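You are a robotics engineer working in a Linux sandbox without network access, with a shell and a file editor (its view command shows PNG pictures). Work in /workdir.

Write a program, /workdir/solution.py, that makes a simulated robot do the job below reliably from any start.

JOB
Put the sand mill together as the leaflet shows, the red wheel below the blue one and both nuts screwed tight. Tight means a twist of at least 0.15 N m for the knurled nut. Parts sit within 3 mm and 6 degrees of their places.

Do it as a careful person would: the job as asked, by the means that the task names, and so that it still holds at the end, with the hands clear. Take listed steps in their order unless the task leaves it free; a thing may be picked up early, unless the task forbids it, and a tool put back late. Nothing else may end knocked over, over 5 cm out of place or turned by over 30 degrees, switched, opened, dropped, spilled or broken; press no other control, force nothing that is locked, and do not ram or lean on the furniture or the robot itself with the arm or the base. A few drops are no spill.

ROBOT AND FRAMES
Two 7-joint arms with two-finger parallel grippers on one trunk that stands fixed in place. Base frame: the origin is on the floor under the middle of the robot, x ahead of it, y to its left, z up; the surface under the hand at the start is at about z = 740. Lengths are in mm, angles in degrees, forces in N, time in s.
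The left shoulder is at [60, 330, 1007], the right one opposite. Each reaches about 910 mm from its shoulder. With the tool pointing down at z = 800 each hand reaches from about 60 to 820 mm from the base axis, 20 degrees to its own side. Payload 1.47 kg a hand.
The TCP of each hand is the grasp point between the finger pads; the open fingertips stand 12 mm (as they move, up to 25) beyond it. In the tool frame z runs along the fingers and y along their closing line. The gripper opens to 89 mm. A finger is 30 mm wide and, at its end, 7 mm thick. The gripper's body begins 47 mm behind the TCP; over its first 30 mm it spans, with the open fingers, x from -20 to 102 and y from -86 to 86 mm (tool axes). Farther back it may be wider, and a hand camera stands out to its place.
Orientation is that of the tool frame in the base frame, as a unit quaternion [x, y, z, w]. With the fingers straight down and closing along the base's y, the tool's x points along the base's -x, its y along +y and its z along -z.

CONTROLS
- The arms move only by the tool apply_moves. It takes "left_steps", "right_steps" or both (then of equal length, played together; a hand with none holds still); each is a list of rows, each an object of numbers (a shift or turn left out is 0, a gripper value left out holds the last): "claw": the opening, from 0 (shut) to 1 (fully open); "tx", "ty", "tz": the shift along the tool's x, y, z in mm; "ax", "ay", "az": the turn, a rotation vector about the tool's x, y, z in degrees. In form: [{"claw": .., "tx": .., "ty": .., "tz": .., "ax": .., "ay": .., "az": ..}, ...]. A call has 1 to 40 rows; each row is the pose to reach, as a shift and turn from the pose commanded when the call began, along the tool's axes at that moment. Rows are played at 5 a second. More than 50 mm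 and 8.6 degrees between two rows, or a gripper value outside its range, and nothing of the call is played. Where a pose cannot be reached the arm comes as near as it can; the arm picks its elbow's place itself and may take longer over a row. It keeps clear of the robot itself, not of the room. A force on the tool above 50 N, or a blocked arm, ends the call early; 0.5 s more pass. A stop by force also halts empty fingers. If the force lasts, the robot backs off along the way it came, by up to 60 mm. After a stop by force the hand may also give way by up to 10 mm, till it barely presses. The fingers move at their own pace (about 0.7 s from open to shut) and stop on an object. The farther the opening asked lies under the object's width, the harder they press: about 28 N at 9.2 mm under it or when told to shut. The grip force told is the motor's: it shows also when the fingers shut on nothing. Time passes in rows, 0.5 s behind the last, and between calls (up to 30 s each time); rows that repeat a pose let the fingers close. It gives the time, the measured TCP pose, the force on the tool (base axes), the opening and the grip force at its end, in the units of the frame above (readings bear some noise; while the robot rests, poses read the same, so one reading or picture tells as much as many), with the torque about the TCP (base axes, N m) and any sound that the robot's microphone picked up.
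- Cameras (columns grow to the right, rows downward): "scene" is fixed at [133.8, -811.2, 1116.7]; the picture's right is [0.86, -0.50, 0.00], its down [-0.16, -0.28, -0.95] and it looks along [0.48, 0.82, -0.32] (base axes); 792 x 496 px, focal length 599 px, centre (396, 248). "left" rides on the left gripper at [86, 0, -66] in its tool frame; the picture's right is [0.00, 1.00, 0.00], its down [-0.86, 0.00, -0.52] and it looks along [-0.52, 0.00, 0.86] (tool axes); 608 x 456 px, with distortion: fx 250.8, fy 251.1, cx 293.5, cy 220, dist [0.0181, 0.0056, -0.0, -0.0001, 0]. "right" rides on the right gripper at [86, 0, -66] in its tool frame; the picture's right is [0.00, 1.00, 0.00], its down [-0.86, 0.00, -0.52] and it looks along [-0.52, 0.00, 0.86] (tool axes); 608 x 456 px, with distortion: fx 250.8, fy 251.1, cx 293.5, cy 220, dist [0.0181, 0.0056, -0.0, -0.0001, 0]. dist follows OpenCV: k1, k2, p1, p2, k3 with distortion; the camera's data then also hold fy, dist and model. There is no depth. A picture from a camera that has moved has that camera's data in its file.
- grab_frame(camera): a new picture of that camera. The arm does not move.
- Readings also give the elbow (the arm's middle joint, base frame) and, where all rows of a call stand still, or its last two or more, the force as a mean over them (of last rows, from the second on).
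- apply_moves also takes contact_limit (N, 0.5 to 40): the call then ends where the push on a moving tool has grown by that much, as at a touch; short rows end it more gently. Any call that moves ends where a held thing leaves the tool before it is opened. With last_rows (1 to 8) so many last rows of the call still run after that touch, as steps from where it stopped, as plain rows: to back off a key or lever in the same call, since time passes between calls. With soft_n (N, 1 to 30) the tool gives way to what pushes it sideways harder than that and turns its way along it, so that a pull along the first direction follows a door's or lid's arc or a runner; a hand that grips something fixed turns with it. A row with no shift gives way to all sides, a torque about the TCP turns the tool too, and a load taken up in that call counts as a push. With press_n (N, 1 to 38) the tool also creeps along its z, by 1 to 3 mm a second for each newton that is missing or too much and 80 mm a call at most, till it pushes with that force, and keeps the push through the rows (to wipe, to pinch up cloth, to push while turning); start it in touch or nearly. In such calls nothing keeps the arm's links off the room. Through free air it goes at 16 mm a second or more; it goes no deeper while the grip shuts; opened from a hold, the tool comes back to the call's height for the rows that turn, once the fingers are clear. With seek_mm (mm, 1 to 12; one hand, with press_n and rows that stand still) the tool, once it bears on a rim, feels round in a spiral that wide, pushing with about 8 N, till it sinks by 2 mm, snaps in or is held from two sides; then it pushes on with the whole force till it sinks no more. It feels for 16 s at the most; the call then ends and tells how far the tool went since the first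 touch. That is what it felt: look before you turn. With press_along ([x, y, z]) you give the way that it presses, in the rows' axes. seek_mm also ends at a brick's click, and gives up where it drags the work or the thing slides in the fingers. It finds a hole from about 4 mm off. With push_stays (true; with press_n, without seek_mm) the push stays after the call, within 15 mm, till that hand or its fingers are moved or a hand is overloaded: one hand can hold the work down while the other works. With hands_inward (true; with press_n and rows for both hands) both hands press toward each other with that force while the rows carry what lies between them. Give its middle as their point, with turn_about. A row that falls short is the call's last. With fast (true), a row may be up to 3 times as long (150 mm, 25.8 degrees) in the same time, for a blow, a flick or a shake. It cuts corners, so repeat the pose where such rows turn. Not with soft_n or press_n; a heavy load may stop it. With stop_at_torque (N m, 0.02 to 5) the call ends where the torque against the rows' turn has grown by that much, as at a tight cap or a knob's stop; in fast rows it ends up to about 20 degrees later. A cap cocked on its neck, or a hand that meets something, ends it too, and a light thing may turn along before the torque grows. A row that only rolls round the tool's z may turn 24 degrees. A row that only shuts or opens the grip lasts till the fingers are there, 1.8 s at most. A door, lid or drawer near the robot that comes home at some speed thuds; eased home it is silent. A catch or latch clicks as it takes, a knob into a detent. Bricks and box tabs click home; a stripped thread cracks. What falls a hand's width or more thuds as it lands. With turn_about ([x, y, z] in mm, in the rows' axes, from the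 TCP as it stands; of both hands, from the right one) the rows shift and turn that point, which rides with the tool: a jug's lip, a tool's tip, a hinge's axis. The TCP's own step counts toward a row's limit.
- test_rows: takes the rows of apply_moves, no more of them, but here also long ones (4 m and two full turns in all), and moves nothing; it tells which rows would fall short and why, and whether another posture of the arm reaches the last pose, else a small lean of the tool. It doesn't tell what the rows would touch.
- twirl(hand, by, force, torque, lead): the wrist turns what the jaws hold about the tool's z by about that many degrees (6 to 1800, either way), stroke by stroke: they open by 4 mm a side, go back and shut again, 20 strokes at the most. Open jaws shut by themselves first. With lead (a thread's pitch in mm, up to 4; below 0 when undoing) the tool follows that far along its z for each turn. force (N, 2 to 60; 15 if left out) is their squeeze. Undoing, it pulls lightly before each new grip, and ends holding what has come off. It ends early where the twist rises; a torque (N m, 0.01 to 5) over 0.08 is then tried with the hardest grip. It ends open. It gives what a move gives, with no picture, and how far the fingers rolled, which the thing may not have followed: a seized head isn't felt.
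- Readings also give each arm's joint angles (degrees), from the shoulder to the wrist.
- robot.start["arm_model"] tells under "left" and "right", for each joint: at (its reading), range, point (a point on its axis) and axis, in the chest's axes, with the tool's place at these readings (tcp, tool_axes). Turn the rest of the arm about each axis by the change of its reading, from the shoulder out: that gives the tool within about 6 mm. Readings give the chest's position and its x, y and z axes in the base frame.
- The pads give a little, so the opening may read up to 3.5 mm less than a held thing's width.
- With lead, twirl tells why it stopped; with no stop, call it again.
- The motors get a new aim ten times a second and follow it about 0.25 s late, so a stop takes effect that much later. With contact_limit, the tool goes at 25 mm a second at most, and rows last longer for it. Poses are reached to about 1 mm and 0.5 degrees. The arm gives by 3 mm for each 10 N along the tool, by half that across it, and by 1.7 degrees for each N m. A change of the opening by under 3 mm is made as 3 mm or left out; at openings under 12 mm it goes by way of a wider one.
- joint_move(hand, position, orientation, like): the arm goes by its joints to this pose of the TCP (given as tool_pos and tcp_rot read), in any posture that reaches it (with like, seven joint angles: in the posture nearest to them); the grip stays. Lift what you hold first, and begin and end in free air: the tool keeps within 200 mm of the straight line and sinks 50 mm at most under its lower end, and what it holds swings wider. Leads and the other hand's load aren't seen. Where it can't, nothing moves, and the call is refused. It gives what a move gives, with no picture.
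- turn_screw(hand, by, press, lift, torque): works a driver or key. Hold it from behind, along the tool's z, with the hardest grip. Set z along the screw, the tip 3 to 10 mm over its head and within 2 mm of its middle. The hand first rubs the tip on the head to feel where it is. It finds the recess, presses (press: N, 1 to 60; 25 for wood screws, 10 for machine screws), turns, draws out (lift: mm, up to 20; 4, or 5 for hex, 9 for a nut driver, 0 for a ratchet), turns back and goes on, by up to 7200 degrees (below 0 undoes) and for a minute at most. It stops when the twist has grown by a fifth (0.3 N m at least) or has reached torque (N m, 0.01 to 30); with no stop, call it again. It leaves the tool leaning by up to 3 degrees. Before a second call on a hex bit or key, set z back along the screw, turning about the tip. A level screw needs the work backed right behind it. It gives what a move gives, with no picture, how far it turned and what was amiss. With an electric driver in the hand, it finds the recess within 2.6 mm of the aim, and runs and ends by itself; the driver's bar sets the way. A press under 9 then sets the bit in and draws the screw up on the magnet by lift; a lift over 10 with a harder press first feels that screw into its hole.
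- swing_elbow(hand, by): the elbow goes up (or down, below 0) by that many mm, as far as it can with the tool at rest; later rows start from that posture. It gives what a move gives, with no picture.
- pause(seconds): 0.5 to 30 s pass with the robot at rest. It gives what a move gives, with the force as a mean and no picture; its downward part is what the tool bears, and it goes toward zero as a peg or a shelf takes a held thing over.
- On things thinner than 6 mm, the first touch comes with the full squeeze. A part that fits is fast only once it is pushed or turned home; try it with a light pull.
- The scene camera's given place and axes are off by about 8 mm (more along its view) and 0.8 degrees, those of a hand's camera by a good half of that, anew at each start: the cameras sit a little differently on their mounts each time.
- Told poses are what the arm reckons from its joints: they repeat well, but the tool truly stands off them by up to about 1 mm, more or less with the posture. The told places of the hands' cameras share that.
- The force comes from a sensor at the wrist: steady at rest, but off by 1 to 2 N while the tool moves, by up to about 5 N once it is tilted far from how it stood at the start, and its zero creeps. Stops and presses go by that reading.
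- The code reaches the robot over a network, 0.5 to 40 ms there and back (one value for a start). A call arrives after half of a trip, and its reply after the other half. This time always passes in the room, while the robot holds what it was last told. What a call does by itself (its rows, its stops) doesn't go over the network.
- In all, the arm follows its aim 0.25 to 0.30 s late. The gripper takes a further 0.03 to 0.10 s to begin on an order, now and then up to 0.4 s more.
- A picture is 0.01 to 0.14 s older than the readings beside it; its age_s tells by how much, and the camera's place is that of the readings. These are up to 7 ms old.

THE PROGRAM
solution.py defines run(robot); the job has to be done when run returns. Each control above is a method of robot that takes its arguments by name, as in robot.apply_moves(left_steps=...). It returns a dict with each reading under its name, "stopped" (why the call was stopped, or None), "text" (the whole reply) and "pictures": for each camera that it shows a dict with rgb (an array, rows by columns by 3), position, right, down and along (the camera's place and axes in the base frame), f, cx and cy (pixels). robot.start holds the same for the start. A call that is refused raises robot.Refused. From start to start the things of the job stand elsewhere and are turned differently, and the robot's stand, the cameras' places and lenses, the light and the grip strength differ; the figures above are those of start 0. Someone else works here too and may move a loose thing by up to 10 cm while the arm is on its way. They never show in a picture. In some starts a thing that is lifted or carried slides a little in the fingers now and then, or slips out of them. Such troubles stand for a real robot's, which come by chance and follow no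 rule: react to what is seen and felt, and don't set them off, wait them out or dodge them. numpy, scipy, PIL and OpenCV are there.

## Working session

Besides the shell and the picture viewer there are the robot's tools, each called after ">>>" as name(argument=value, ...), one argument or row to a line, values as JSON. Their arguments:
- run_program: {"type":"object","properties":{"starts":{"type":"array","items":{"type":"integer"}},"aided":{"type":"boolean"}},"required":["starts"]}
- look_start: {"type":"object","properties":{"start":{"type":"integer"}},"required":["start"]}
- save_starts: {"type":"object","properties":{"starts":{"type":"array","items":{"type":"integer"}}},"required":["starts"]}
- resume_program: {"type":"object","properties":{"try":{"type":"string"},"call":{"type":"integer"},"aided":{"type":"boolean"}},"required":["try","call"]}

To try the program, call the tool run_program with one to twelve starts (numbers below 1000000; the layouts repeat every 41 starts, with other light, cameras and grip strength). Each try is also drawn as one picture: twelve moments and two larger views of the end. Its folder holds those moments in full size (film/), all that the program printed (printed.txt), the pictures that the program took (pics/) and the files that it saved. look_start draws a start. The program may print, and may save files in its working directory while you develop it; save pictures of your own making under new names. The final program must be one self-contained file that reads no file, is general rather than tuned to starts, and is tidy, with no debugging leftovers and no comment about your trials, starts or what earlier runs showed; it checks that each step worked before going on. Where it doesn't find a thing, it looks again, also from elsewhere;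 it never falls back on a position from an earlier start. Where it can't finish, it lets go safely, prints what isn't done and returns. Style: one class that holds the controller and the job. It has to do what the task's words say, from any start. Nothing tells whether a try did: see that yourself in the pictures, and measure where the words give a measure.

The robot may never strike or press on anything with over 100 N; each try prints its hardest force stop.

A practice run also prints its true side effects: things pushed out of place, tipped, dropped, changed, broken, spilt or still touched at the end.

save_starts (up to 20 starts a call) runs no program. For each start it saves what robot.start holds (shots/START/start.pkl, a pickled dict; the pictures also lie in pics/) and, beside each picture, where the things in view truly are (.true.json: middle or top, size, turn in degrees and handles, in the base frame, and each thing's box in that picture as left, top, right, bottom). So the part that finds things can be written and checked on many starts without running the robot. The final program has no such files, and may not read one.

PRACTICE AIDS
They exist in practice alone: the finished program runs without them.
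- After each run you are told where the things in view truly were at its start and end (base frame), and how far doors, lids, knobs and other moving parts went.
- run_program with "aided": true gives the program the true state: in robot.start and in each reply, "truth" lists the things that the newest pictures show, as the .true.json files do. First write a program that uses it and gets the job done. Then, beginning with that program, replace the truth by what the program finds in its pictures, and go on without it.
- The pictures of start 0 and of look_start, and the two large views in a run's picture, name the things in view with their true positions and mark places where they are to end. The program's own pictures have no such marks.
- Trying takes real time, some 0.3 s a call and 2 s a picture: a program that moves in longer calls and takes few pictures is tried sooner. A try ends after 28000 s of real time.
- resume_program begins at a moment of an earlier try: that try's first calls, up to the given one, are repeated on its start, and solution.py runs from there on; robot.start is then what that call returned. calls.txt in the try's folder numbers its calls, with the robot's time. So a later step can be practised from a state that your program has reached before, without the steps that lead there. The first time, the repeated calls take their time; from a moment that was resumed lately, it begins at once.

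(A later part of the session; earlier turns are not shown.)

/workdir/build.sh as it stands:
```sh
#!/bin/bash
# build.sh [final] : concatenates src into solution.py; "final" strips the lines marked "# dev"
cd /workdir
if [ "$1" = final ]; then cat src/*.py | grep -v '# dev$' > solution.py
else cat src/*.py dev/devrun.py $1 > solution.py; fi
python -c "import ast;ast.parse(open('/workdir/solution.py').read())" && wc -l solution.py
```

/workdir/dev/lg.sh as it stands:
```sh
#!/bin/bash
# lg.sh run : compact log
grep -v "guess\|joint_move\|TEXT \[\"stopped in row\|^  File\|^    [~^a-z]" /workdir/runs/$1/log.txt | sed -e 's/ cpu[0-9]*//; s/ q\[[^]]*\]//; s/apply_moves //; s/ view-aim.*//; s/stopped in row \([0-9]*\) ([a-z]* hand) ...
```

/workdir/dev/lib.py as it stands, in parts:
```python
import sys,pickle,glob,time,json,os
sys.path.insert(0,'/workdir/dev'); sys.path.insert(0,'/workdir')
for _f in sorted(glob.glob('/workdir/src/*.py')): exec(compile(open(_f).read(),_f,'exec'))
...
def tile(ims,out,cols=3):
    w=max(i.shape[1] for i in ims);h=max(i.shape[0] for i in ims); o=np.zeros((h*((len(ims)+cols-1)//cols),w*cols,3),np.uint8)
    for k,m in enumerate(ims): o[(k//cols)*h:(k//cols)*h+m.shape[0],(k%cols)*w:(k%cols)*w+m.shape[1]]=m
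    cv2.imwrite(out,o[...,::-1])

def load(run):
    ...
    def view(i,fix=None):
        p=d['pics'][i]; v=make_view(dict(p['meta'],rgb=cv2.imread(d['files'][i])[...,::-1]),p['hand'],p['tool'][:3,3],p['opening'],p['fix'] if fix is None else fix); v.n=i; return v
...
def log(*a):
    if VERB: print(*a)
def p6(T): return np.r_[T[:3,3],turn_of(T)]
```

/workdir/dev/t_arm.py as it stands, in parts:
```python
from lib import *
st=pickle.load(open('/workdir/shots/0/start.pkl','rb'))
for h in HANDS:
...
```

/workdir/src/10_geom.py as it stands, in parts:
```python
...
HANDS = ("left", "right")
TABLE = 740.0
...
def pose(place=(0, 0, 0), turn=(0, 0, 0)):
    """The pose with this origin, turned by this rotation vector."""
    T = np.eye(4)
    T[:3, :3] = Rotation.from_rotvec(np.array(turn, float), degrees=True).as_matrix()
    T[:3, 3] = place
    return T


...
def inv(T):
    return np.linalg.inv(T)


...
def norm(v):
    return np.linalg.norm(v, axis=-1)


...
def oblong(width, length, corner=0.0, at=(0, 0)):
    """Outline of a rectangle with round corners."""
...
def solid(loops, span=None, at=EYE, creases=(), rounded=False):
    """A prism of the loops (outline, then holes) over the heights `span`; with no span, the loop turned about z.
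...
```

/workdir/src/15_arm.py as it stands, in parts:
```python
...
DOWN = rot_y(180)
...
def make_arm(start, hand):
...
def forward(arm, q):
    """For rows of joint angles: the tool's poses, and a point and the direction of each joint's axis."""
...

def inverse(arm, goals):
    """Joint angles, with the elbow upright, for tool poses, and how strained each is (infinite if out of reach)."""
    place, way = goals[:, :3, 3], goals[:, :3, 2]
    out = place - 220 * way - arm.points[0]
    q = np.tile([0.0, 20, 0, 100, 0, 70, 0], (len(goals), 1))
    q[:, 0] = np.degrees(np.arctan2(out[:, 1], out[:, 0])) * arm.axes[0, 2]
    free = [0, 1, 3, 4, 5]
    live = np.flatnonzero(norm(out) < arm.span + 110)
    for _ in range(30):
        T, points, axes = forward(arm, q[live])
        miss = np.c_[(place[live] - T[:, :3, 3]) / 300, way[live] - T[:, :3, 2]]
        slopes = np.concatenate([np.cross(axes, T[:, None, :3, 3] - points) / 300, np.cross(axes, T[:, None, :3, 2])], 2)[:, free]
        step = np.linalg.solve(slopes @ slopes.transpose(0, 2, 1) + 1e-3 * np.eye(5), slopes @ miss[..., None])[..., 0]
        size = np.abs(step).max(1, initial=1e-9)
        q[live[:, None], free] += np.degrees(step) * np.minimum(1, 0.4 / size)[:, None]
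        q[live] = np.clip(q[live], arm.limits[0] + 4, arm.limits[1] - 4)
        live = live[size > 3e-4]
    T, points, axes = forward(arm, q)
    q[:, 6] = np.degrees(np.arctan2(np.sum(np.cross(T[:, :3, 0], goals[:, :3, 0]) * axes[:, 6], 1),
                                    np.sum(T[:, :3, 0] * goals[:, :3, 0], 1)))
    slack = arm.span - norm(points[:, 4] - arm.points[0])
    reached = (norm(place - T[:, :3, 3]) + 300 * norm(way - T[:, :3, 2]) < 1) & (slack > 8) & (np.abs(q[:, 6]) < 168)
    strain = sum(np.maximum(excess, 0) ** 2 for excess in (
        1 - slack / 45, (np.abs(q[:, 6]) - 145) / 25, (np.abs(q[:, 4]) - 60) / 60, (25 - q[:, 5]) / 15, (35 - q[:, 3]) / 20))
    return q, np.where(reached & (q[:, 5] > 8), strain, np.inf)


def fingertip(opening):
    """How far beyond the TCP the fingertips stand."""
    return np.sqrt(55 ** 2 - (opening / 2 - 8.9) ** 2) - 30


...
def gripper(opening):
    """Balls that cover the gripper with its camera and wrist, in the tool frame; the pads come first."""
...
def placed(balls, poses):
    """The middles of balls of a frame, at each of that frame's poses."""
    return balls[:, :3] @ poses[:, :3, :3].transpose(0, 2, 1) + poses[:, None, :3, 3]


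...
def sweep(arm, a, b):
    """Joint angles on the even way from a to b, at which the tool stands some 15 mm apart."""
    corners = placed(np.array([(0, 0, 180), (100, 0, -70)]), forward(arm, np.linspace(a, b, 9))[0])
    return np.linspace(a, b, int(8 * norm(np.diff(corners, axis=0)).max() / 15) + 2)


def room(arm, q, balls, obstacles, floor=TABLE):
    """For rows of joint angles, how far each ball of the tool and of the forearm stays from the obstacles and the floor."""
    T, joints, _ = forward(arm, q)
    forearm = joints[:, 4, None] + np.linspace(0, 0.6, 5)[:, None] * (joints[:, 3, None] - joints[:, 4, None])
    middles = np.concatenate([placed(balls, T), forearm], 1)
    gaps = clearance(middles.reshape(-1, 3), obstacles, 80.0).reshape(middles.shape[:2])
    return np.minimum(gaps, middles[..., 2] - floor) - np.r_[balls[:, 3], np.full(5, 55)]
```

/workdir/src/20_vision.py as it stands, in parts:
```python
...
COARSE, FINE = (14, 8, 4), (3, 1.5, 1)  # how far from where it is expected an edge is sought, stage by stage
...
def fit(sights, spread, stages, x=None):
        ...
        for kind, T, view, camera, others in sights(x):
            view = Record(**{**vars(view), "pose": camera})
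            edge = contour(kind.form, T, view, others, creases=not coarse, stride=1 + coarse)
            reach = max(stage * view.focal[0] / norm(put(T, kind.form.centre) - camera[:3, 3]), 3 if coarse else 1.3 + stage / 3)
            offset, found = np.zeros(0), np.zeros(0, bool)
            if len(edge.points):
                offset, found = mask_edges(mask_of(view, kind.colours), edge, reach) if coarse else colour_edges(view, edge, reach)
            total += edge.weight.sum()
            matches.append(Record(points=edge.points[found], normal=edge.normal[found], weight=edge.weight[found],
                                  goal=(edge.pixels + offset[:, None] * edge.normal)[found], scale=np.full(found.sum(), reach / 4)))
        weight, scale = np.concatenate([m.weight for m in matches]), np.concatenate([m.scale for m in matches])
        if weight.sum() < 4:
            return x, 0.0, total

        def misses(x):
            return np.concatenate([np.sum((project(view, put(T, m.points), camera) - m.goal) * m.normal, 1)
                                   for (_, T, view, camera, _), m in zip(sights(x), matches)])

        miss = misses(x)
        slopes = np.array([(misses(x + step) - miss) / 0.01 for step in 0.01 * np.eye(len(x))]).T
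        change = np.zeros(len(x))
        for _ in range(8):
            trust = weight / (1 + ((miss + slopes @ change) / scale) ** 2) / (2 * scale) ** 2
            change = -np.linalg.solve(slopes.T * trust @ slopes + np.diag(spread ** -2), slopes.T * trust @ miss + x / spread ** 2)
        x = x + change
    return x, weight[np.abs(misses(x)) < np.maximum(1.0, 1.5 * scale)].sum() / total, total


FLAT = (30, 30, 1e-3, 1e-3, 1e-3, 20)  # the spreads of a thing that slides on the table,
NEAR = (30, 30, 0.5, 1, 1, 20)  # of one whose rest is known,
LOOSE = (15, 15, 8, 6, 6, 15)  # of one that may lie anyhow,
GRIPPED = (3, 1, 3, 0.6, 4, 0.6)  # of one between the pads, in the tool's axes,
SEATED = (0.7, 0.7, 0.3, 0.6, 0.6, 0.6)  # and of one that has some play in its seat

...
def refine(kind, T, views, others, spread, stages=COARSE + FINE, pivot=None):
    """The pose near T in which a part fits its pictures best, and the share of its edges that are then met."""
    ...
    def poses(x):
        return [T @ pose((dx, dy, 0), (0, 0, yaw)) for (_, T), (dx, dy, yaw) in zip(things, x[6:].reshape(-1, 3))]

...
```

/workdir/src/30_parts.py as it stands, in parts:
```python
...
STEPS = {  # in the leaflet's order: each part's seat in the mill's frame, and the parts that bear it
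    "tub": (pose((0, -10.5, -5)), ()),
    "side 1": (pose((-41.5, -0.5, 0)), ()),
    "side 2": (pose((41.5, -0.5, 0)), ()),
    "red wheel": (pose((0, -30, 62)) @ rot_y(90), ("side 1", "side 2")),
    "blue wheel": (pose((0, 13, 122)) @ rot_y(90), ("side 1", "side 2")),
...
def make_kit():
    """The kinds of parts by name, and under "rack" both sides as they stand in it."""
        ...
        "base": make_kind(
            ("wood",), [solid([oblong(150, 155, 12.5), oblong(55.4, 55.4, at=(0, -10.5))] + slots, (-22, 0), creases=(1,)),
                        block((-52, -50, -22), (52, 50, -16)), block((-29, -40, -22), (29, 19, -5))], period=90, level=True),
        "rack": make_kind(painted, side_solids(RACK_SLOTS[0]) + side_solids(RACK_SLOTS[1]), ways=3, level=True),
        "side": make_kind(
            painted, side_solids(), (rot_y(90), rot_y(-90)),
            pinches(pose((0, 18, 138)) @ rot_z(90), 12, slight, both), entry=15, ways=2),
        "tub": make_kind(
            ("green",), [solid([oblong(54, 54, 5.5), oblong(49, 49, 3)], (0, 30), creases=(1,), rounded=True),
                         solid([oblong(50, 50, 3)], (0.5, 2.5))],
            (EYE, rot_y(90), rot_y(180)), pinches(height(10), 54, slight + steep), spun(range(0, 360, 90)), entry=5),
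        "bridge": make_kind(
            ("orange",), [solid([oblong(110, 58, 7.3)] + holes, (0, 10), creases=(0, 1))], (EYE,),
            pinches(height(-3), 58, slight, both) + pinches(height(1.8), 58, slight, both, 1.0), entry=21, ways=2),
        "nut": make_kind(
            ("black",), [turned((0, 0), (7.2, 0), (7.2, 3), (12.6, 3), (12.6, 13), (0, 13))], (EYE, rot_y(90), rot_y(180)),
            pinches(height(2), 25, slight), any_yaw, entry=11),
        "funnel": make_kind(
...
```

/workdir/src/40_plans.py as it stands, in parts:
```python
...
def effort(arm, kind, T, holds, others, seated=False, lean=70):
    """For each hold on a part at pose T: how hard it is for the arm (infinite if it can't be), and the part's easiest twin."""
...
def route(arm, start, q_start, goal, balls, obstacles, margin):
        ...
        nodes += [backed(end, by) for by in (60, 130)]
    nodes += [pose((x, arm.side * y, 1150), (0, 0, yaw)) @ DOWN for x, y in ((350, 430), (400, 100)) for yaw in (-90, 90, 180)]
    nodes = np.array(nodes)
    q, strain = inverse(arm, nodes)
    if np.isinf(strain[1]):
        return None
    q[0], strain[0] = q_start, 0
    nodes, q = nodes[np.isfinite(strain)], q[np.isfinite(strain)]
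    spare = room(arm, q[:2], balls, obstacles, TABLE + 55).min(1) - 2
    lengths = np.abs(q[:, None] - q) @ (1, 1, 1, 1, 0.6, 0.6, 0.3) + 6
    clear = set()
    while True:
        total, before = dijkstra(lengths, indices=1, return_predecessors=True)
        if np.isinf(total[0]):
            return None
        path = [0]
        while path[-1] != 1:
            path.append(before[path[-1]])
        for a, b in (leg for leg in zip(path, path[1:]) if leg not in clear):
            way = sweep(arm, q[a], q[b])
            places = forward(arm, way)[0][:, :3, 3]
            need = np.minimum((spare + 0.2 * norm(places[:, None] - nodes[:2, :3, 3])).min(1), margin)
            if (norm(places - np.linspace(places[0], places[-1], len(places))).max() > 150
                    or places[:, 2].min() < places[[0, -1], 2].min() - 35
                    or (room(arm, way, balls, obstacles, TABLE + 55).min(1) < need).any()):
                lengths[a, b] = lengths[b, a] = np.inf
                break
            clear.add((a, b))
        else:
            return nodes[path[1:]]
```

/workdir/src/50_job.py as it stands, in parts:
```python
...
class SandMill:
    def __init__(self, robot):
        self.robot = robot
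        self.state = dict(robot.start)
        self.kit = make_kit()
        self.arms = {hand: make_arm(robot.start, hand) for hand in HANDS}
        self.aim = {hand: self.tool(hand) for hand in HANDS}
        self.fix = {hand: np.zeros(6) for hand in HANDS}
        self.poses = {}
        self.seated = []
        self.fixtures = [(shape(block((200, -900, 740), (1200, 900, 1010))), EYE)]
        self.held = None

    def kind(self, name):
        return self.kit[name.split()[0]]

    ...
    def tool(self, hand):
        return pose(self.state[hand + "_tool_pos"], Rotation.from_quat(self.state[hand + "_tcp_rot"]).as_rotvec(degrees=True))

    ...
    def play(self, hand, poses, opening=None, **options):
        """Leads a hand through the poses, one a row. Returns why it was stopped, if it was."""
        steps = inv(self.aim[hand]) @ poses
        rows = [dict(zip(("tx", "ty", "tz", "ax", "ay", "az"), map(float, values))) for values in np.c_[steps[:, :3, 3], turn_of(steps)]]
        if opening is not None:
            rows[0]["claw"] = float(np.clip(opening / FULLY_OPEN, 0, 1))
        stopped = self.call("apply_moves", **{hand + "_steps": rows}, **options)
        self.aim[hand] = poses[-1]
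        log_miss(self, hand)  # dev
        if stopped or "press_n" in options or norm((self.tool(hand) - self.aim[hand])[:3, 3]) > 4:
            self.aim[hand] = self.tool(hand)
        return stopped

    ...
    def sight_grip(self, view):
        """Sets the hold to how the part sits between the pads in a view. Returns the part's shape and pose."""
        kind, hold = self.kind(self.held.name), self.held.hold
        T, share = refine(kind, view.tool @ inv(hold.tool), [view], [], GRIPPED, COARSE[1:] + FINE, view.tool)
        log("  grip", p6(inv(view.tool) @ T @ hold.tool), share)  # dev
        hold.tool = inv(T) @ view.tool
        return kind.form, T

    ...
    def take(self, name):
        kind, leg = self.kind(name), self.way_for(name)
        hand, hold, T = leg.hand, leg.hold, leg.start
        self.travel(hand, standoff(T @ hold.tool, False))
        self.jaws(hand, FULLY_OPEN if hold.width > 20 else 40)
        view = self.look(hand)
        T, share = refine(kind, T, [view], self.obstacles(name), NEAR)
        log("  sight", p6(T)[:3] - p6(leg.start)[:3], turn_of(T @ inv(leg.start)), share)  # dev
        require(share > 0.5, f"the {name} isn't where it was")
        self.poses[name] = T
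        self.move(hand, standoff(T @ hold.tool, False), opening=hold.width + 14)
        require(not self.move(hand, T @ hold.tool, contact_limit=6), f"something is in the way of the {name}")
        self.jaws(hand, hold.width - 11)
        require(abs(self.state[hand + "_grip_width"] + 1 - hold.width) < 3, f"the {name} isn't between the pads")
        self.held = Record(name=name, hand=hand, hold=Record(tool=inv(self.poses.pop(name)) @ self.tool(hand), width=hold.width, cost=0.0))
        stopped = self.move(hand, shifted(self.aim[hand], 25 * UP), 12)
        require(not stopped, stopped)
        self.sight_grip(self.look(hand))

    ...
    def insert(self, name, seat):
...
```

```bash
cd /workdir && dev/lg.sh 015_start18 | grep -v "^found\| look" | sed -n '7,70p'; echo; dev/lg.sh 015_start33 230| grep -v "^found\| look" | sed -n '5,32p'
```

```text
adjust right [-1.04 1.63 -6.52 0.25 0.34 -0.09] [546.41 -3.3 762. 0. 0. 59.19] 0.95
adjust left [-2.52 0.43 5.16 0.16 -0.26 0.37] [545.43 -4.74 762. 0. 0. 59.02] 0.98
plan tub left 5.91 [750.97 11.16 775.74 176.73 -4.36 31.16] [ 554.48 -10.06 792.74 79.8 -140.99 14.07] True
 #42 83.5s l n2 pos[732.2, 11.9, 827.2] F[-0.2, 0.1, 0.2] M[-0.06, -0.03, 0.0] w88.8/0.0 miss[ 0.02 -0.19 -0.23][ 0.01 -0.04 0.15]
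 sight [-1.61 -0.26 -1.29] [-0.02 -0.03 0.32] 0.89
 #44 84.9s l n1 pos[730.8, 11.5, 826.6] F[-0.1, -0.1, 0.2] M[-0.03, -0.02, 0.01] w68.0/0.1 miss[ 0.28 -0.25 0.48][ 0.02 -0. -0.17]
 #45 87.6s l n2 {'contact_limit': 6} pos[748.7, 11.1, 773.6] F[-0.4, 0.0, -0.5] M[-0.04, -0.08, 0.01] w68.0/0.1 miss[-0.64 0.19 -0.85][ 0.14 0.11 -0.15]
 #46 88.8s l n2 pos[749.0, 11.2, 774.8] F[-0.2, 0.1, 0.1] M[-0.03, -0.03, 0.0] w54.1/22.0 miss[-0.34 0.29 0.35][ 0.02 -0. -0.17]
 #47 90.0s l n3 pos[749.2, 11.1, 799.4] F[0.2, 0.0, -0.2] M[-0.04, 0.03, -0.01] w54.1/21.7 miss[-0.14 0.19 -0.05][ 0.02 -0. -0.17]
 grip [-1.02 0.14 0.25 -0.01 -0.92 -0.12] 0.89
plan tub left 5.41 [749.34 10.91 799.45 176.77 -3.87 31.22] [ 554.57 -10.7 793.69 79.03 -140.46 14.68] True
 grip [ 0.45 -0.08 -0.26 -0.15 0.04 0.07] 0.96
 mill [-0.07 -0.07 -0.17 -0.03 -0.04 0.01] 1.0
 off [ 0.29 0.72 -6.11] [-0.1 -0.13 0.12]
 #52 95.9s l n1 pos[555.0, -10.6, 806.2] F[0.3, -0.5, -0.6] M[0.06, 0.04, -0.01] w54.1/21.3 miss[ 0.31 -0.12 -0.09][ 0.04 0.27 -0.08]
 grip [-0.04 -0.07 0. -0.1 0.08 0.01] 0.94
 mill [ 0.04 0.08 0.07 -0.03 -0.04 0.04] 1.0
 off [-0.42 0.21 0.1 ] [-0.04 -0.26 0.1 ]
 #54 98.1s l n7 {'contact_limit': 6} pos[554.7, -10.4, 795.6] F[0.3, 0.0, -0.4] M[0.04, 0.01, 0.0] w54.1/22.3 STOP7 touch
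 short 2.3
 #55 106.4s l n39 {'press_n': 6, 'press_along': [-0.35816332647311544, -0.0010470158051432976, 0.9336583611405277]} pos[555.5, -11.5, 791.4] F[-0.8, 0.0, 5.8] M[0.13, 0.18, -0.07] w54.1/22.2 miss[ 0.8
 short -1.9
 #56 108.0s l n2 pos[555.4, -11.4, 791.4] F[0.1, -0.6, -0.5] M[0.07, 0.02, -0.01] w61.1/0.0 miss[-0.1 0.1 0. ][0.01 0.03 0.15]
 #57 109.3s l n3 pos[560.8, 0.8, 819.7] F[0.1, -0.3, -0.8] M[0.01, 0.04, -0.01] w61.1/0.0 miss[-1.11 1.66 -4.42][-0.04 -0.13 0.18]
 mill [ 0.16 -0.83 -0.18 -0.03 -0.02 -0.14] 1.0
 placed [ 0.32 -0.57 -1.22] [ 0.11 -0.62 0.13] 1.0
plan side 1 left 6.92 [712.45 195.62 927.15 -0.14 170. 0.01] [ 510.21 -31.81 927.15 -170.24 47.33 14.89] True
 #61 113.5s l n2 pos[702.7, 195.7, 981.2] F[-0.1, -0.2, 0.0] M[0.0, -0.03, 0.0] w40.0/0.1 miss[-0.2 0.09 -0.11][ 0.01 0.02 -0.21]
 sight [-2.82 -1.14 -0.24] [-0. 0.01 -0.15] 0.96
 #63 114.4s l n1 pos[699.8, 194.5, 981.1] F[0.1, 0.3, -0.2] M[-0.08, 0.0, -0.01] w25.9/0.1 miss[-0.3 0.04 0.03][ 0.01 0.01 -0.06]
 #64 117.2s l n2 {'contact_limit': 6} pos[709.8, 194.2, 926.6] F[0.0, -0.4, 0.0] M[0.02, -0.01, 0.01] w25.9/0.1 miss[ 0.15 -0.25 -0.31][ 0.01 0.01 -0.06]
 #65 118.3s l n2 pos[709.7, 194.2, 926.7] F[-0.7, -0.4, 0.3] M[0.02, -0.09, 0.0] w12.0/22.0 miss[ 0.05 -0.25 -0.21][ 0.01 0.01 -0.06]
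 #66 119.5s l n3 pos[709.1, 194.1, 951.5] F[-0.2, -0.1, -1.2] M[-0.02, -0.05, 0.0] w12.0/21.4 miss[-0.55 -0.35 -0.41][ 0.01 0.12 -0.06]
 grip [-0.17 0.21 -0.05 0.14 0.06 0.09] 0.97
plan side 1 left 5.24 [709.65 194.45 951.91 0.08 170.01 -0.01] [ 510.54 -31.48 926.86 -170.37 47.29 15.03] True
 grip [ 0.01 0.13 -0.22 0.06 0.2 -0.15] 0.94
 mill [ 0.1 -0.26 0.12 -0. -0.02 -0.12] 0.72
 off [-0.22 0.39 -7.65] [ 0.08 0.01 -0.14]
 #71 126.8s l n1 pos[511.0, -31.7, 950.4] F[-0.4, 0.0, -1.1] M[0.01, -0.06, -0.01] w12.0/22.2 miss[ 0.22 -0.39 0.75][-0.11 0.09 0.08]
 grip [ 0.09 0. -0.02 0.02 -0.06 0.01] 0.94
 mill [ 0.02 -0.2 0.08 -0. -0.02 0.01] 0.7
 off [-0.12 0.34 -0.76] [ 0.01 -0.03 -0.1 ]
 #73 130.0s l n10 {'contact_limit': 6} pos[510.8, -31.7, 926.6] F[-0.3, 0.4, 0.0] M[-0.01, -0.06, 0.0] w12.0/22.1 STOP10 touch
 short -0.04
 #74 131.9s l n2 pos[510.6, -32.0, 925.4] F[-0.1, 0.3, -0.3] M[-0.03, -0.01, 0.0] w18.9/0.0 miss[-0.2 -0.3 -1.2][0. 0. 0.]
 #75 133.1s l n3 pos[516.2, -34.1, 959.4] F[-0.1, 0.2, 0.1] M[-0.04, -0.03, 0.0] w18.9/0.0 miss[-0. 0.56 -1.65][ 0.14 0.08 -0.01]
 mill [ 0.04 0.25 -0.01 0.02 -0.02 0. ] 0.83
 placed [ 0.41 -0.22 -0.16] [ 0.37 -0.05 -0.06] 0.99
Traceback (most recent call last):
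RuntimeError: no hand can bring the side 2 to its seat


adjust left [-3.19 1.97 -5. 0.08 1. 0.33] [474.6 -21.42 762. -0. -0. 140.51] 0.89
adjust right [ 1.08 -5.86 -2.06 -0.26 0.18 0.57] [475.54 -22.27 762. -0. -0. 140.37] 0.89
adjust right [ 1.58 -4.96 -2.01 -0.14 0.22 0.54] [475.03 -21.5 762. -0. -0. 140.38] 0.93
adjust left [-3.19 1.7 -4.73 0.02 1.04 0.4 ] [474.76 -20.68 762. -0. -0. 140.44] 0.94
plan tub right 5.44 [ 396.5 -189.88 774.21 -140.03 102.71 12.25] [ 481.42 -12.56 791.21 -165.64 59.57 14.49] True
 #43 89.3s r n2 pos[399.0, -199.1, 827.9] F[0.2, -0.1, 0.4] M[-0.01, 0.02, 0.0] w88.8/0.0 miss[-0.36 -0.11 -0.47][-0.05 -0.13 -0.26]
 sight [-0.78 3.03 -0.84] [ 1.58 0.3 -0.21] 0.86
 #45 90.6s r n1 pos[398.5, -198.6, 827.8] F[0.3, 0.0, 0.3] M[-0.02, 0.02, 0.01] w68.0/0.0 miss[-0.51 -0.2 0.57][-0.11 -0.13 0.12]
 #46 93.4s r n2 {'contact_limit': 6} pos[396.1, -187.8, 773.3] F[0.2, -0.2, 0.5] M[0.01, 0.0, 0.01] w68.0/0.1 miss[ 0.21 -0.01 -0.05][-0.04 -0.04 0.13]
 #47 94.5s r n2 pos[396.1, -187.8, 773.5] F[0.4, -0.1, 0.8] M[0.02, 0.03, 0.01] w54.0/21.5 miss[ 0.21 -0.01 0.15][-0.04 -0.04 0.13]
 #48 95.7s r n3 pos[395.6, -187.7, 798.4] F[0.1, 0.0, -0.4] M[-0.01, 0.02, 0.01] w54.0/22.4 miss[-0.29 0.09 0.05][-0.04 -0.04 0.13]
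 grip [-1.9 -0.15 1.21 0.11 -0.15 0.34] 0.61
plan tub right 5.15 [ 394.54 -183.79 798.48 102.77 139.51 -6.89] [479.77 -11.29 792.23 57.1 160.86 -4.85] True
 grip [-0.06 0.53 0.09 0.2 -0.13 0.25] 0.65
 mill [-0.17 0.6 0.06 -0.01 0.05 -0.04] 0.83
 off [-0.76 -1.33 -5.89] [ 0.13 -0.05 0.41]
 #53 101.8s r n1 pos[478.9, -11.7, 805.9] F[0.6, -0.3, 0.1] M[0.03, 0.07, 0.01] w54.0/22.2 miss[-0.24 0.53 0.59][ 0.04 -0.01 0.18]
 grip [-0.22 0.12 0.22 0.16 -0.06 0.09] 0.61
 mill [ 0.1 -0.24 0.19 -0.02 0.05 -0.01] 0.83
 off [ 0.04 -0.23 -0.41] [ 0.21 -0.04 0.04]
 #55 104.0s r n7 {'contact_limit': 6} pos[478.9, -11.3, 794.7] F[0.7, -0.1, 0.5] M[0.01, 0.06, -0.01] w54.0/22.2 STOP7 touch
 short 2.21
 #56 112.4s r n39 {'press_n': 6, 'press_along': [0.1676310755760444, -0.003921662785020902, 0.9858419970067307]} pos[480.3, -12.0, 795.0] F[1.8, -0.6, 5.2] M[-0.03, 0.2, 0.02] w54.0/22.1 miss[ 1.4 -0.7 0.3][ 0.01 -0. -0.11]
 short 2.51
 #57 120.7s r n39 {'press_n': 6, 'press_along': [0.1675722853683679, -0.004079033269115295, 0.9858513532292847]} pos[481.2, -12.4, 794.5] F[1.6, -1.0, 5.6] M[-0.01, 0.2, 0.04] w54.0/22.3 miss[ 0.9 -0.4 -0.5][0. 0. 0.]
 short 2.01
Traceback (most recent call last):
RuntimeError: the tub doesn't go home
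```

```bash
cd /workdir && S=400 C=3 python dev/ov.py 015_start33 44:tub 49:tub 54:tub && cp v/a.png v/b.png && S=400 C=3 python dev/ov.py 015_start18 58:tub 70:tub 76:tub && python -c "
import cv2,numpy as np
cv2.imwrite('v/a.png',np.vstack([cv2.imread('v/b.png'),cv2.imread('v/a.png')]))"; grep -A3 "#5[5679] \|#60 " runs/015_start18/log.txt | grep "#5[5679]\|#60\|TEXT" | cut -c1-330
```

```text
  #55 106.4s cpu12 apply_moves l n39 {'press_n': 6, 'press_along': [-0.35816332647311544, -0.0010470158051432976, 0.9336583611405277]} pos[555.5, -11.5, 791.4] q[27, 39, 2, 94, 26, 52, -110] F[-0.8, 0.0, 5.8] M[0.13, 0.18, -0.07] w54.1/22.2  miss[ 0.8 -1.1 -4.2][ 0.11 -0.2   0.02]
  #56 108.0s cpu12 apply_moves l n2  pos[555.4, -11.4, 791.4] q[27, 38, 2, 94, 26, 52, -110] F[0.1, -0.6, -0.5] M[0.07, 0.02, -0.01] w61.1/0.0  miss[-0.1  0.1  0. ][0.01 0.03 0.15]
  #57 109.3s cpu12 apply_moves l n3  pos[560.8, 0.8, 819.7] q[26, 36, 1, 94, 25, 55, -109] F[0.1, -0.3, -0.8] M[0.01, 0.04, -0.01] w61.1/0.0  miss[-1.11  1.66 -4.42][-0.04 -0.13  0.18]
  #59 111.4s cpu12 joint_move l n0  pos[702.9, 195.8, 1021.8] q[12, 29, 0, 71, -3, 70, -167] F[0.0, -0.2, 0.1] M[0.01, -0.02, 0.0] w61.1/0.1  miss[0.   0.19 0.49][ 0.01  0.02 -0.21]
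  #60 112.3s cpu12 joint_move l n0  pos[702.8, 195.7, 981.9] q[12, 29, 1, 77, -3, 63, -166] F[-0.1, 0.3, -0.1] M[-0.07, -0.04, -0.01] w61.1/0.1  miss[-0.1   0.09  0.59][ 0.01 -0.1  -0.21]
```

View /workdir/v/a.png

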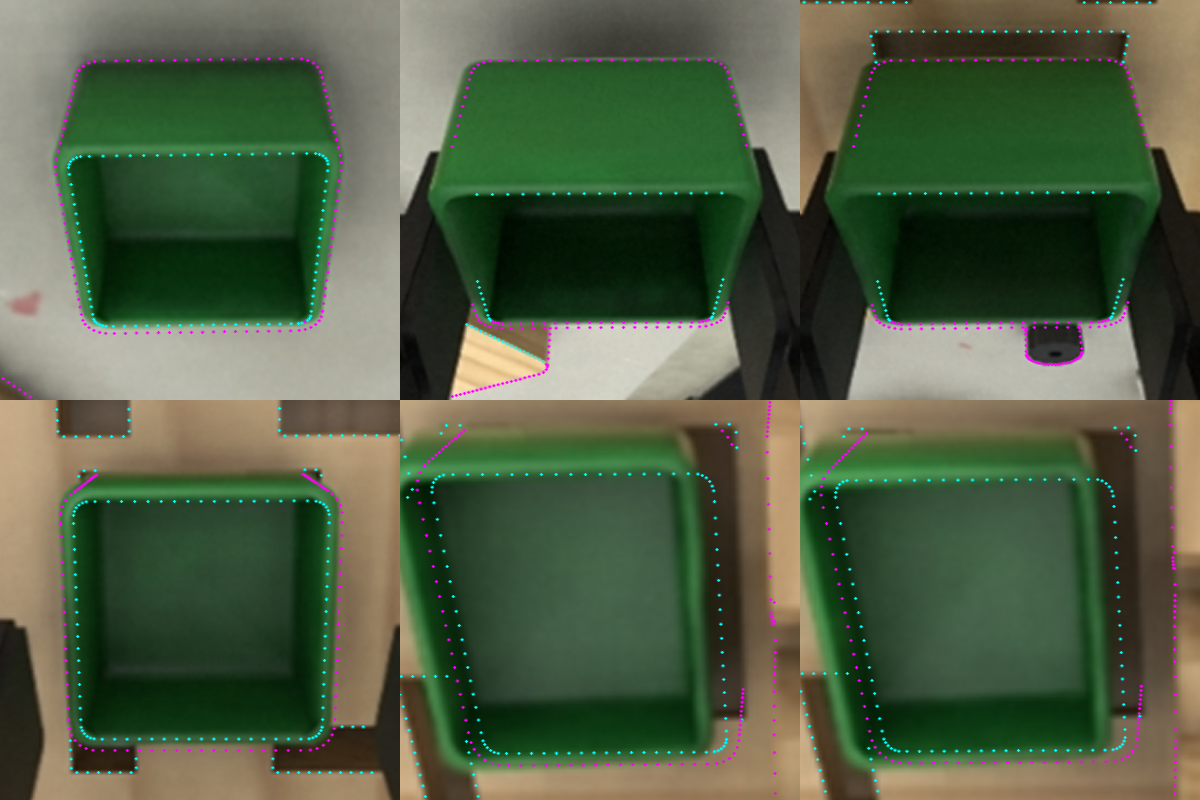

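```bash
cd /workdir && grep " look " runs/015_start18/log.txt | awk '{printf "%s ",$1}'; RAW=1 S=600 C=2 python dev/ov.py 015_start18 43:tub 48:tub && cp v/a.png v/b.png && S=600 C=2 python dev/ov.py 015_start18 43:tub 48:tub && python -c "
import cv2,numpy as np
cv2.imwrite('v/a.png',np.vstack([cv2.imread('v/b.png'),cv2.imread('v/a.png')]))"
```

```text
#6 #8 #10 #12 #14 #17 #19 #21 #23 #25 #27 #29 #31 #35 #37 #39 #43 #48 #51 #53 #58 #62 #67 #70 #72 #76 
```

View /workdir/v/a.png

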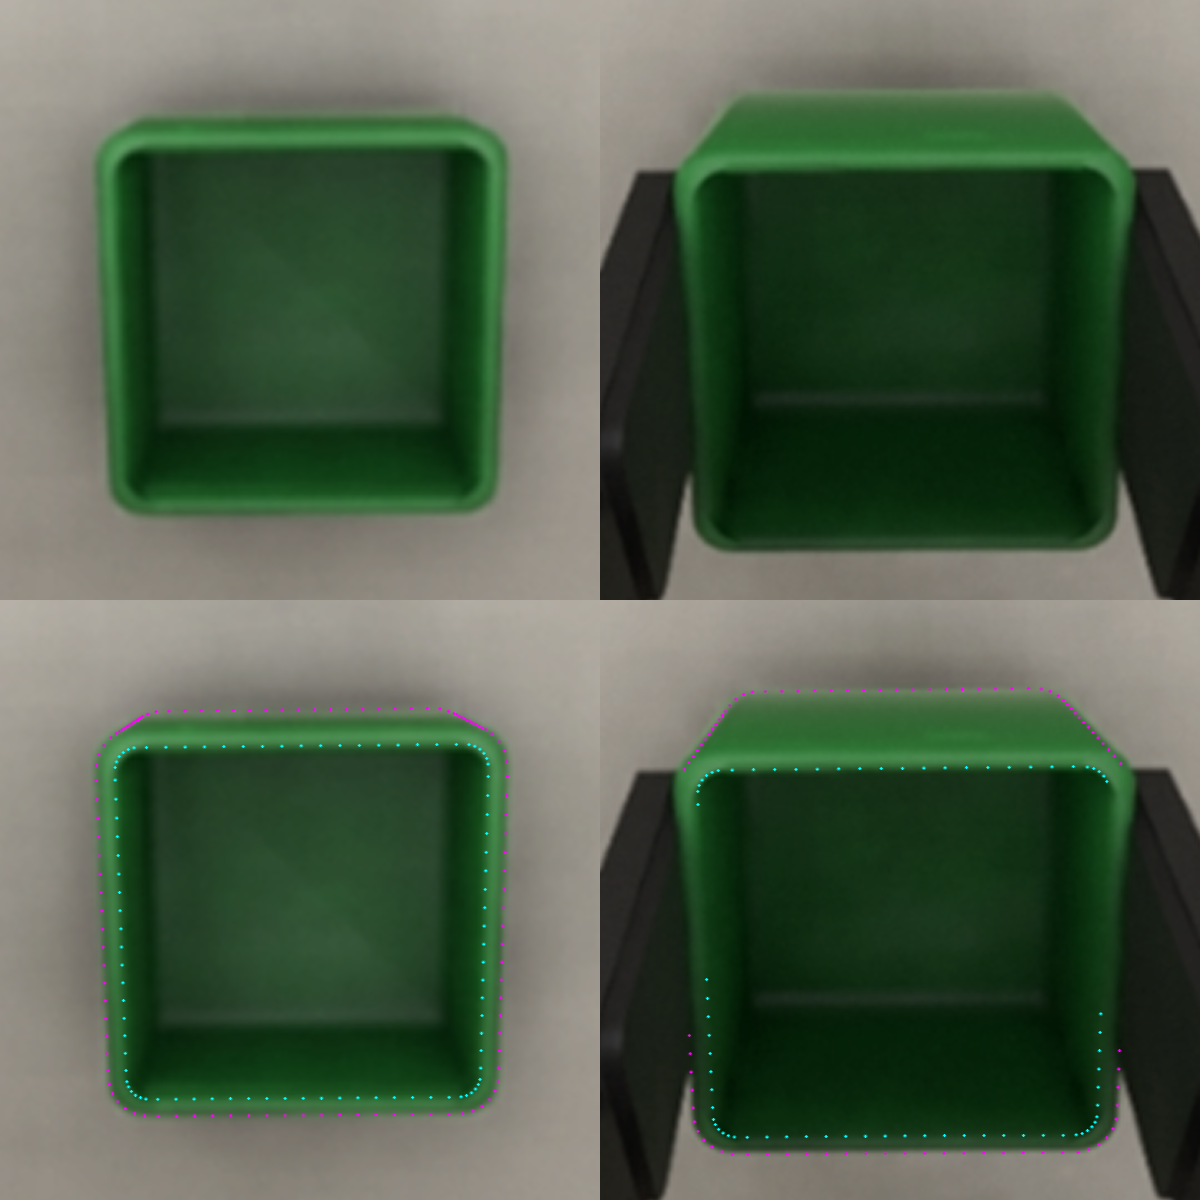

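```bash
cd /workdir && python - <<'E'
s=open('src/30_parts.py').read()
s=s.replace("""(0, 30), creases=(1,), rounded=True),
                         solid([oblong(50, 50, 3)], (0.5, 2.5))],""","""(1.2, 29.4), creases=(1,), rounded=True),
                         solid([oblong(49.5, 49.5, 3)], (0, 2.5))],""")
open('src/30_parts.py','w').write(s)
s=open('src/20_vision.py').read()
s=s.replace("""            matches.append(Record(points=edge.points[found], normal=edge.normal[found], weight=edge.weight[found],
                                  goal=(edge.pixels + offset[:, None] * edge.normal)[found], scale=np.full(found.sum(), reach / 4)))
        weight, scale = np.concatenate([m.weight for m in matches]), np.concatenate([m.scale for m in matches])
""","""            worth = min(1, 40 / max(edge.weight.sum(), 1))  # the errors of one picture's many points go together
            matches.append(Record(points=edge.points[found], normal=edge.normal[found], goal=(edge.pixels + offset[:, None] * edge.normal)[found],
                                  terms=np.c_[edge.weight[found], np.tile((reach / 4, worth), (found.sum(), 1))]))
        weight, scale, worth = np.vstack([m.terms for m in matches]).T
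""")
s=s.replace("trust = weight / (1 +","trust = worth * weight / (1 +")
s=s.replace("""GRIPPED = (3, 1, 3, 0.6, 4, 0.6)  # of one between the pads, in the tool's axes,
""","""GRIPPED = (1, 0.4, 0.7, 0.3, 1, 0.3)  # of one between the pads, in the tool's axes,
SLID = (6, 0.6, 6, 0.6, 10, 0.6)  # of one that has slid there,
""")
s=s.replace("NEAR = (30, 30, 0.5, 1, 1, 20)","NEAR = (30, 30, 0.4, 0.5, 0.5, 20)")
open('src/20_vision.py','w').write(s)
s=open('src/50_job.py').read()
s=s.replace("""        T, share = refine(kind, view.tool @ inv(hold.tool), [view], [], GRIPPED, COARSE[1:] + FINE, view.tool)
""","""        firm, slid = (refine(kind, view.tool @ inv(hold.tool), [view], [], spread, stages, view.tool)
                      for spread, stages in ((GRIPPED, FINE), (SLID, COARSE + FINE)))
        T, share = slid if slid[1] > firm[1] + 0.1 else firm
        log("   slid", p6(inv(view.tool) @ slid[0] @ hold.tool), slid[1], firm[1])  # dev
""")
s=s.replace("""hold=Record(tool=inv(self.poses.pop(name)) @ self.tool(hand), width=hold.width, cost=0.0))
""","""hold=Record(**vars(hold)))
        del self.poses[name]
""")
s=s.replace("[:3, 3]) > 4:","[:3, 3]) > 1.3:")
open('src/50_job.py','w').write(s)
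s=open('src/15_arm.py').read()
s=s.replace("def room(arm, q, balls, obstacles, floor=TABLE):","def room(arm, q, balls, obstacles):").replace("from the obstacles and the floor.","from the obstacles and the table.").replace("middles[..., 2] - floor","middles[..., 2] - TABLE")
open('src/15_arm.py','w').write(s)
s=open('src/40_plans.py').read()
s=s.replace("""    spare = room(arm, q[:2], balls, obstacles, TABLE + 55).min(1) - 2
""","""
    def free(q):
        \"\"\"The tool's places, and its clearance from the things and its height over the table.\"\"\"
        T = forward(arm, q)[0]
        return T[:, :3, 3], np.c_[room(arm, q, balls, obstacles).min(1), (placed(balls, T)[..., 2] - balls[:, 3]).min(1) - TABLE]

    ends, spare = free(q[:2])
""")
s=s.replace("""            way = sweep(arm, q[a], q[b])
            places = forward(arm, way)[0][:, :3, 3]
            need = np.minimum((spare + 0.2 * norm(places[:, None] - nodes[:2, :3, 3])).min(1), margin)
""","""            places, gaps = free(sweep(arm, q[a], q[b]))
            need = np.minimum((spare - 2 + 0.3 * norm(places[:, None] - ends)[..., None]).min(1), (margin, 75))
""")
s=s.replace("""                    or places[:, 2].min() < places[[0, -1], 2].min() - 35
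                    or (room(arm, way, balls, obstacles, TABLE + 55).min(1) < need).any()):""","""                    or places[:, 2].min() < places[[0, -1], 2].min() - 35 or (gaps < need).any()):""")
open('src/40_plans.py','w').write(s)
E
cat > dev/t_plan.py <<'E'
from lib import *
kit=make_kit(); d=load(sys.argv[1]); name=sys.argv[2].replace('_',' '); s=d['snap'][int(sys.argv[3]) if len(sys.argv)>3 else max(d['snap'])]; kind=kit[name.split()[0]]
P=s['poses']; others=d['fixtures']+[(kit[n.split()[0]].form,T) for n,T in P.items() if n!=name]
for h in HANDS:
    arm=make_arm(d['start'],h)
    for T,seated in ((P[name],False),(P['base']@STEPS[name][0],True)):
        print(h,seated,effort(arm,kind,T,kind.holds,others,seated)[0])
        if len(kind.twins)==1:
            q,st=inverse(arm,T@np.array([x.tool for x in kind.holds])); print('    q7',q[:,6].round(),st.round(1),room(arm,q,gripper(26),others).min(1).round())
print(arm.limits)
E
python dev/t_plan.py 015_start18 side_2
```

```text
left False [ inf 0.22  inf 0.23  inf  inf  inf 0.47  inf  inf 2.68 1.27  inf  inf]
    q7 [-174.    6. -173.    7. -175.    5. -171.    9. -174.    6. -165.   15. -176.    4.] [inf 0.  inf 0.  inf inf inf 0.  inf inf 0.9 0.2 inf inf] [25. 25. 25. 25. 25. 25. 25. 25. 25. 25. 25. 25. 25. 25.]
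left True [1.16  inf 1.22  inf 1.23  inf 1.79  inf 1.44  inf  inf  inf 3.15  inf]
    q7 [ -1. 179.  -1. 179.  -1. 179.  -1. 179.  -1. 179.  -1. 179.  -2. 178.] [0.  inf 0.  inf 0.  inf 0.  inf 0.  inf inf inf 0.8 inf] [25. 25. 25. 25. 25. 25. 25. 25. 25. 25. 25. 25. 25. 25.]
right False [inf inf inf inf inf inf inf inf inf inf inf inf inf inf]
    q7 [-137.   43. -134.   46. -140.   40. -131.   49. -143.   37. -126.   54. -146.   34.] [inf inf inf inf inf inf inf inf inf inf inf inf inf inf] [18. 17. 25. 25.  7.  7. 25. 25. -2. -2. 25. 25.  2.  0.]
right True [1.16 1.16 1.22 1.22 1.22 1.23 1.49 1.49 1.44 1.44  inf  inf 1.95 1.95]
    q7 [  68. -112.   62. -118.   76. -104.   58. -122.   85.  -95.   55. -125.   98.  -82.] [0.  0.  0.  0.  0.  0.  0.  0.  0.  0.  0.2 0.2 0.  0. ] [25. 25. 25. 25. 25. 25. 25. 25. 25. 25. 25. 25. 25. 25.]
[[-175. -116. -175.   -3. -175.  -95. -175.]
 [ 175.  118.  175.  181.  175.  178.  175.]]
```

```bash
cd /workdir && python - <<'E'
s=open('src/15_arm.py').read()
s=s.replace('''def inverse(arm, goals):
    """Joint angles, with the elbow upright, for tool poses, and how strained each is (infinite if out of reach)."""
''','''def posture(arm, goals, swivel):
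    """Joint angles for tool poses, with the third joint at `swivel`, and how strained each is (infinite if out of reach)."""
''').replace("    free = [0, 1, 3, 4, 5]\n","    q[:, 2] = swivel\n    free = [0, 1, 3, 4, 5]\n")
s=s.replace('''def fingertip(''','''def inverse(arm, goals):
    """The arm's postures for tool poses: with the elbow upright, or swung aside where that spares the wrist its stop."""
    q, strain = posture(arm, goals, 0)
    tight = np.flatnonzero(np.abs(q[:, 6]) > 155)
    for swivel in (-30, 30) if len(tight) else ():
        other, load = posture(arm, goals[tight], swivel)
        better = load + 0.3 < strain[tight]
        q[tight[better]], strain[tight[better]] = other[better], load[better] + 0.3
    return q, strain


def fingertip(''')
open('src/15_arm.py','w').write(s)
import sys; sys.path.insert(0,'/workdir/dev')
from lib import *
st=pickle.load(open('/workdir/shots/0/start.pkl','rb'))
arm=make_arm(st,'left')
for p in ((700,330,930),(600,330,930),(500,330,800),(400,330,780),(700,330,780)):
  for sw in (0,15,30,45):
    q,s=posture(arm,np.array([pose(p)@DOWN]),sw); print(p,sw,q[0].round(),s.round(2),forward(arm,q)[1][0,3].round())
E
```

```text
(700, 330, 930) 0 [  -0.   36.    0.   73.    0.   71. -180.] [inf] [ 275.  330. 1213.]
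(700, 330, 930) 15 [ -10.   37.   15.   73.   -9.   72. -175.] [inf] [ 275.  354. 1211.]
(700, 330, 930) 30 [ -20.   39.   30.   72.  -19.   73. -170.] [inf] [ 277.  380. 1204.]
(700, 330, 930) 45 [ -28.   44.   45.   71.  -30.   76. -165.] [0.61] [ 280.  406. 1192.]
(600, 330, 930) 0 [  -0.   15.    0.  104.    0.   61. -180.] [inf] [ 187.  330. 1276.]
(600, 330, 930) 15 [ -14.   16.   15.  104.   -5.   61. -177.] [inf] [ 187.  347. 1275.]
(600, 330, 930) 30 [ -27.   17.   30.  104.  -10.   61. -173.] [inf] [ 188.  365. 1273.]
(600, 330, 930) 45 [ -40.   20.   45.  104.  -16.   63. -169.] [inf] [ 189.  389. 1268.]
(500, 330, 800) 0 [  -0.   11.    0.  135.    0.   35. -180.] [inf] [ 166.  330. 1285.]
(500, 330, 800) 15 [ -15.   11.   15.  135.   -5.   35. -176.] [inf] [ 166.  345. 1285.]
(500, 330, 800) 30 [ -30.   12.   30.  135.  -11.   35. -172.] [inf] [ 166.  362. 1283.]
(500, 330, 800) 45 [ -46.   15.   45.  134.  -18.   36. -166.] [0.74] [ 166.  385. 1280.]
(400, 330, 780) 0 [  -0.   -1.    0.  156.    0.   26. -180.] [inf] [ 105.  330. 1301.]
(400, 330, 780) 15 [-15.  -2.  15. 156.   1.  26. 179.] [inf] [ 105.  328. 1301.]
(400, 330, 780) 30 [-30.  -2.  30. 156.   2.  26. 179.] [inf] [ 105.  325. 1301.]
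(400, 330, 780) 45 [-44.  -2.  45. 156.   3.  26. 178.] [inf] [ 105.  322. 1301.]
(700, 330, 780) 0 [  -0.   45.    0.   82.    0.   52. -180.] [inf] [ 306.  330. 1175.]
(700, 330, 780) 15 [ -11.   47.   15.   82.  -14.   53. -172.] [inf] [ 306.  364. 1171.]
(700, 330, 780) 30 [ -22.   50.   30.   81.  -27.   56. -165.] [0.64] [ 306.  399. 1160.]
(700, 330, 780) 45 [ -31.   56.   45.   80.  -42.   61. -158.] [0.28] [ 306.  432. 1140.]
```

```bash
cd /workdir && python - <<'E'
s=open('src/15_arm.py').read()
s=s.replace("(np.abs(q[:, 6]) < 168)","(np.abs(q[:, 6]) < 171)")
s=s.replace("""    tight = np.flatnonzero(np.abs(q[:, 6]) > 155)
    for swivel in (-30, 30) if len(tight) else ():""","""    tight = np.flatnonzero(np.abs(q[:, 6]) > 162)
    for swivel in (-45, 45) if len(tight) else ():""")
open('src/15_arm.py','w').write(s)
E
python dev/t_plan.py 015_start18 side_2 | head -4; ./build.sh
```

```text
left False [1.54 0.22 1.3  0.23  inf  inf 1.33 0.47  inf  inf 1.61 1.27  inf  inf]
    q7 [-159.    6. -156.    7. -175.    5. -152.    9. -174.    6. -140.   15. -176.    4.] [0.6 0.  0.5 0.  inf inf 0.4 0.  inf inf 0.3 0.2 inf inf] [25. 25. 25. 25. 25. 25. 25. 25. 25. 25. 25. 25. 25. 25.]
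left True [1.16 3.18 1.22 3.1  1.23 3.49 1.79 3.8  1.44  inf  inf  inf 3.15  inf]
    q7 [ -1. 165.  -1. 165.  -1. 167.  -1. 165.  -1. 167.  -1. 179.  -2. 163.] [0.  1.  0.  0.9 0.  1.  0.  1.  0.  1.1 inf inf 0.8 1.5] [25. 25. 25. 25. 25. 25. 25. 25. 25. 25. 25. 25. 25. 25.]
1280 solution.py
```

>>> run_program(
  starts=[18,33],
)

```text
start 18: the program ran to its end; ended at 256 s after 169 calls; force stops 0; side effects: mill nut1 is still touched; picture: runs/016_start18/film.png
truly, at the start (base frame, mm): mill base middle [545.0, -4.0, 751.0], turned 59.0 degrees; catch tub middle [749.0, 12.0, 755.0], turned -92.0 degrees; mill side middle [692.0, 265.0, 847.0], turned -90.0 degrees; mill side middle [692.0, 195.0, 847.0], turned -90.0 degrees; paddle wheel middle [726.0, 138.0, 768.0], turned 7.0 degrees; paddle wheel middle [514.0, 343.0, 768.0], turned 154.0 degrees; mill bridge middle [620.0, -210.0, 763.0], turned -87.0 degrees; mill funnel middle [730.0, -147.0, 771.0], turned 11.0 degrees; mill sieve middle [563.0, -402.0, 750.0], turned -59.0 degrees; knurled nut middle [505.0, -166.0, 746.0], turned -64.0 degrees; knurled nut middle [557.0, -204.0, 746.0], turned 143.0 degrees
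truly, at the end (base frame, mm): mill base middle [545.0, -4.0, 751.0], turned 59.0 degrees; catch tub middle [555.0, -10.0, 772.0], turned 149.0 degrees; mill side middle [567.0, 31.0, 847.0], turned 59.0 degrees; mill side middle [525.0, -40.0, 847.0], turned 59.0 degrees; paddle wheel middle [572.0, -19.0, 824.0], turned -121.0 degrees; paddle wheel middle [534.0, 2.0, 884.0], turned -121.0 degrees; mill bridge middle [531.0, 5.0, 932.0], turned 60.0 degrees; mill funnel middle [730.0, -147.0, 771.0], turned 11.0 degrees; mill sieve middle [563.0, -402.0, 750.0], turned -59.0 degrees; knurled nut middle [505.0, -166.0, 746.0], turned -64.0 degrees; knurled nut middle [495.0, -19.0, 954.0], turned -160.0 degrees
Traceback (most recent call last):
  File "solution.py", line 1273, in run
    dev_main(mill)
    ~~~~~~~~^^^^^^
  File "solution.py", line 1265, in dev_main
    mill.build()
    ~~~~~~~~~~^^
  File "solution.py", line 1221, in build
    self.mount(name)
    ~~~~~~~~~~^^^^^^
  File "solution.py", line 1184, in mount
    self.insert(name, seat)
    ~~~~~~~~~~~^^^^^^^^^^^^
  File "solution.py", line 1193, in insert
    return self.screw(name, seat)
           ~~~~~~~~~~^^^^^^^^^^^^
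  File "solution.py", line 1214, in screw
    raise RuntimeError("nut")
RuntimeError: nut

t 256.0 cpu 31 pics 50

start 33: the program ran to its end; ended at 286 s after 172 calls; force stops 0; side effects: mill nut1 is still touched; picture: runs/016_start33/film.png
truly, at the start (base frame, mm): mill base middle [475.0, -22.0, 751.0], turned 140.0 degrees; catch tub middle [396.0, -189.0, 755.0], turned -163.0 degrees; mill side middle [592.0, 265.0, 847.0], turned -90.0 degrees; mill side middle [592.0, 195.0, 847.0], turned -90.0 degrees; paddle wheel middle [551.0, 136.0, 768.0], turned -176.0 degrees; paddle wheel middle [354.0, 159.0, 768.0], turned -24.0 degrees; mill bridge middle [522.0, -215.0, 763.0], turned -91.0 degrees; mill funnel middle [675.0, -230.0, 771.0], turned 63.0 degrees; mill sieve middle [607.0, -414.0, 750.0], turned 9.0 degrees; knurled nut middle [626.0, -100.0, 746.0], turned 59.0 degrees; knurled nut middle [630.0, -36.0, 746.0], turned -172.0 degrees
truly, at the end (base frame, mm): mill base middle [475.0, -22.0, 751.0], turned 140.0 degrees; catch tub middle [482.0, -14.0, 772.0], turned -130.0 degrees; mill side middle [444.0, 6.0, 847.0], turned 141.0 degrees; mill side middle [508.0, -48.0, 848.0], turned 140.0 degrees; paddle wheel middle [494.0, 1.0, 824.0], turned 141.0 degrees; paddle wheel middle [467.0, -31.0, 884.0], turned 140.0 degrees; mill bridge middle [465.0, -35.0, 932.0], turned 140.0 degrees; mill funnel middle [675.0, -230.0, 771.0], turned 63.0 degrees; knurled nut middle [626.0, -100.0, 746.0], turned 59.0 degrees; knurled nut middle [486.0, -77.0, 954.0], turned 146.0 degrees; leaflet middle [841.0, 82.0, 873.0], turned -104.0 degrees
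Traceback (most recent call last):
  File "solution.py", line 1273, in run
    dev_main(mill)
    ~~~~~~~~^^^^^^
  File "solution.py", line 1265, in dev_main
    mill.build()
    ~~~~~~~~~~^^
  File "solution.py", line 1221, in build
    self.mount(name)
    ~~~~~~~~~~^^^^^^
  File "solution.py", line 1184, in mount
    self.insert(name, seat)
    ~~~~~~~~~~~^^^^^^^^^^^^
  File "solution.py", line 1193, in insert
    return self.screw(name, seat)
           ~~~~~~~~~~^^^^^^^^^^^^
  File "solution.py", line 1214, in screw
    raise RuntimeError("nut")
RuntimeError: nut

t 286.0 cpu 30 pics 50
```

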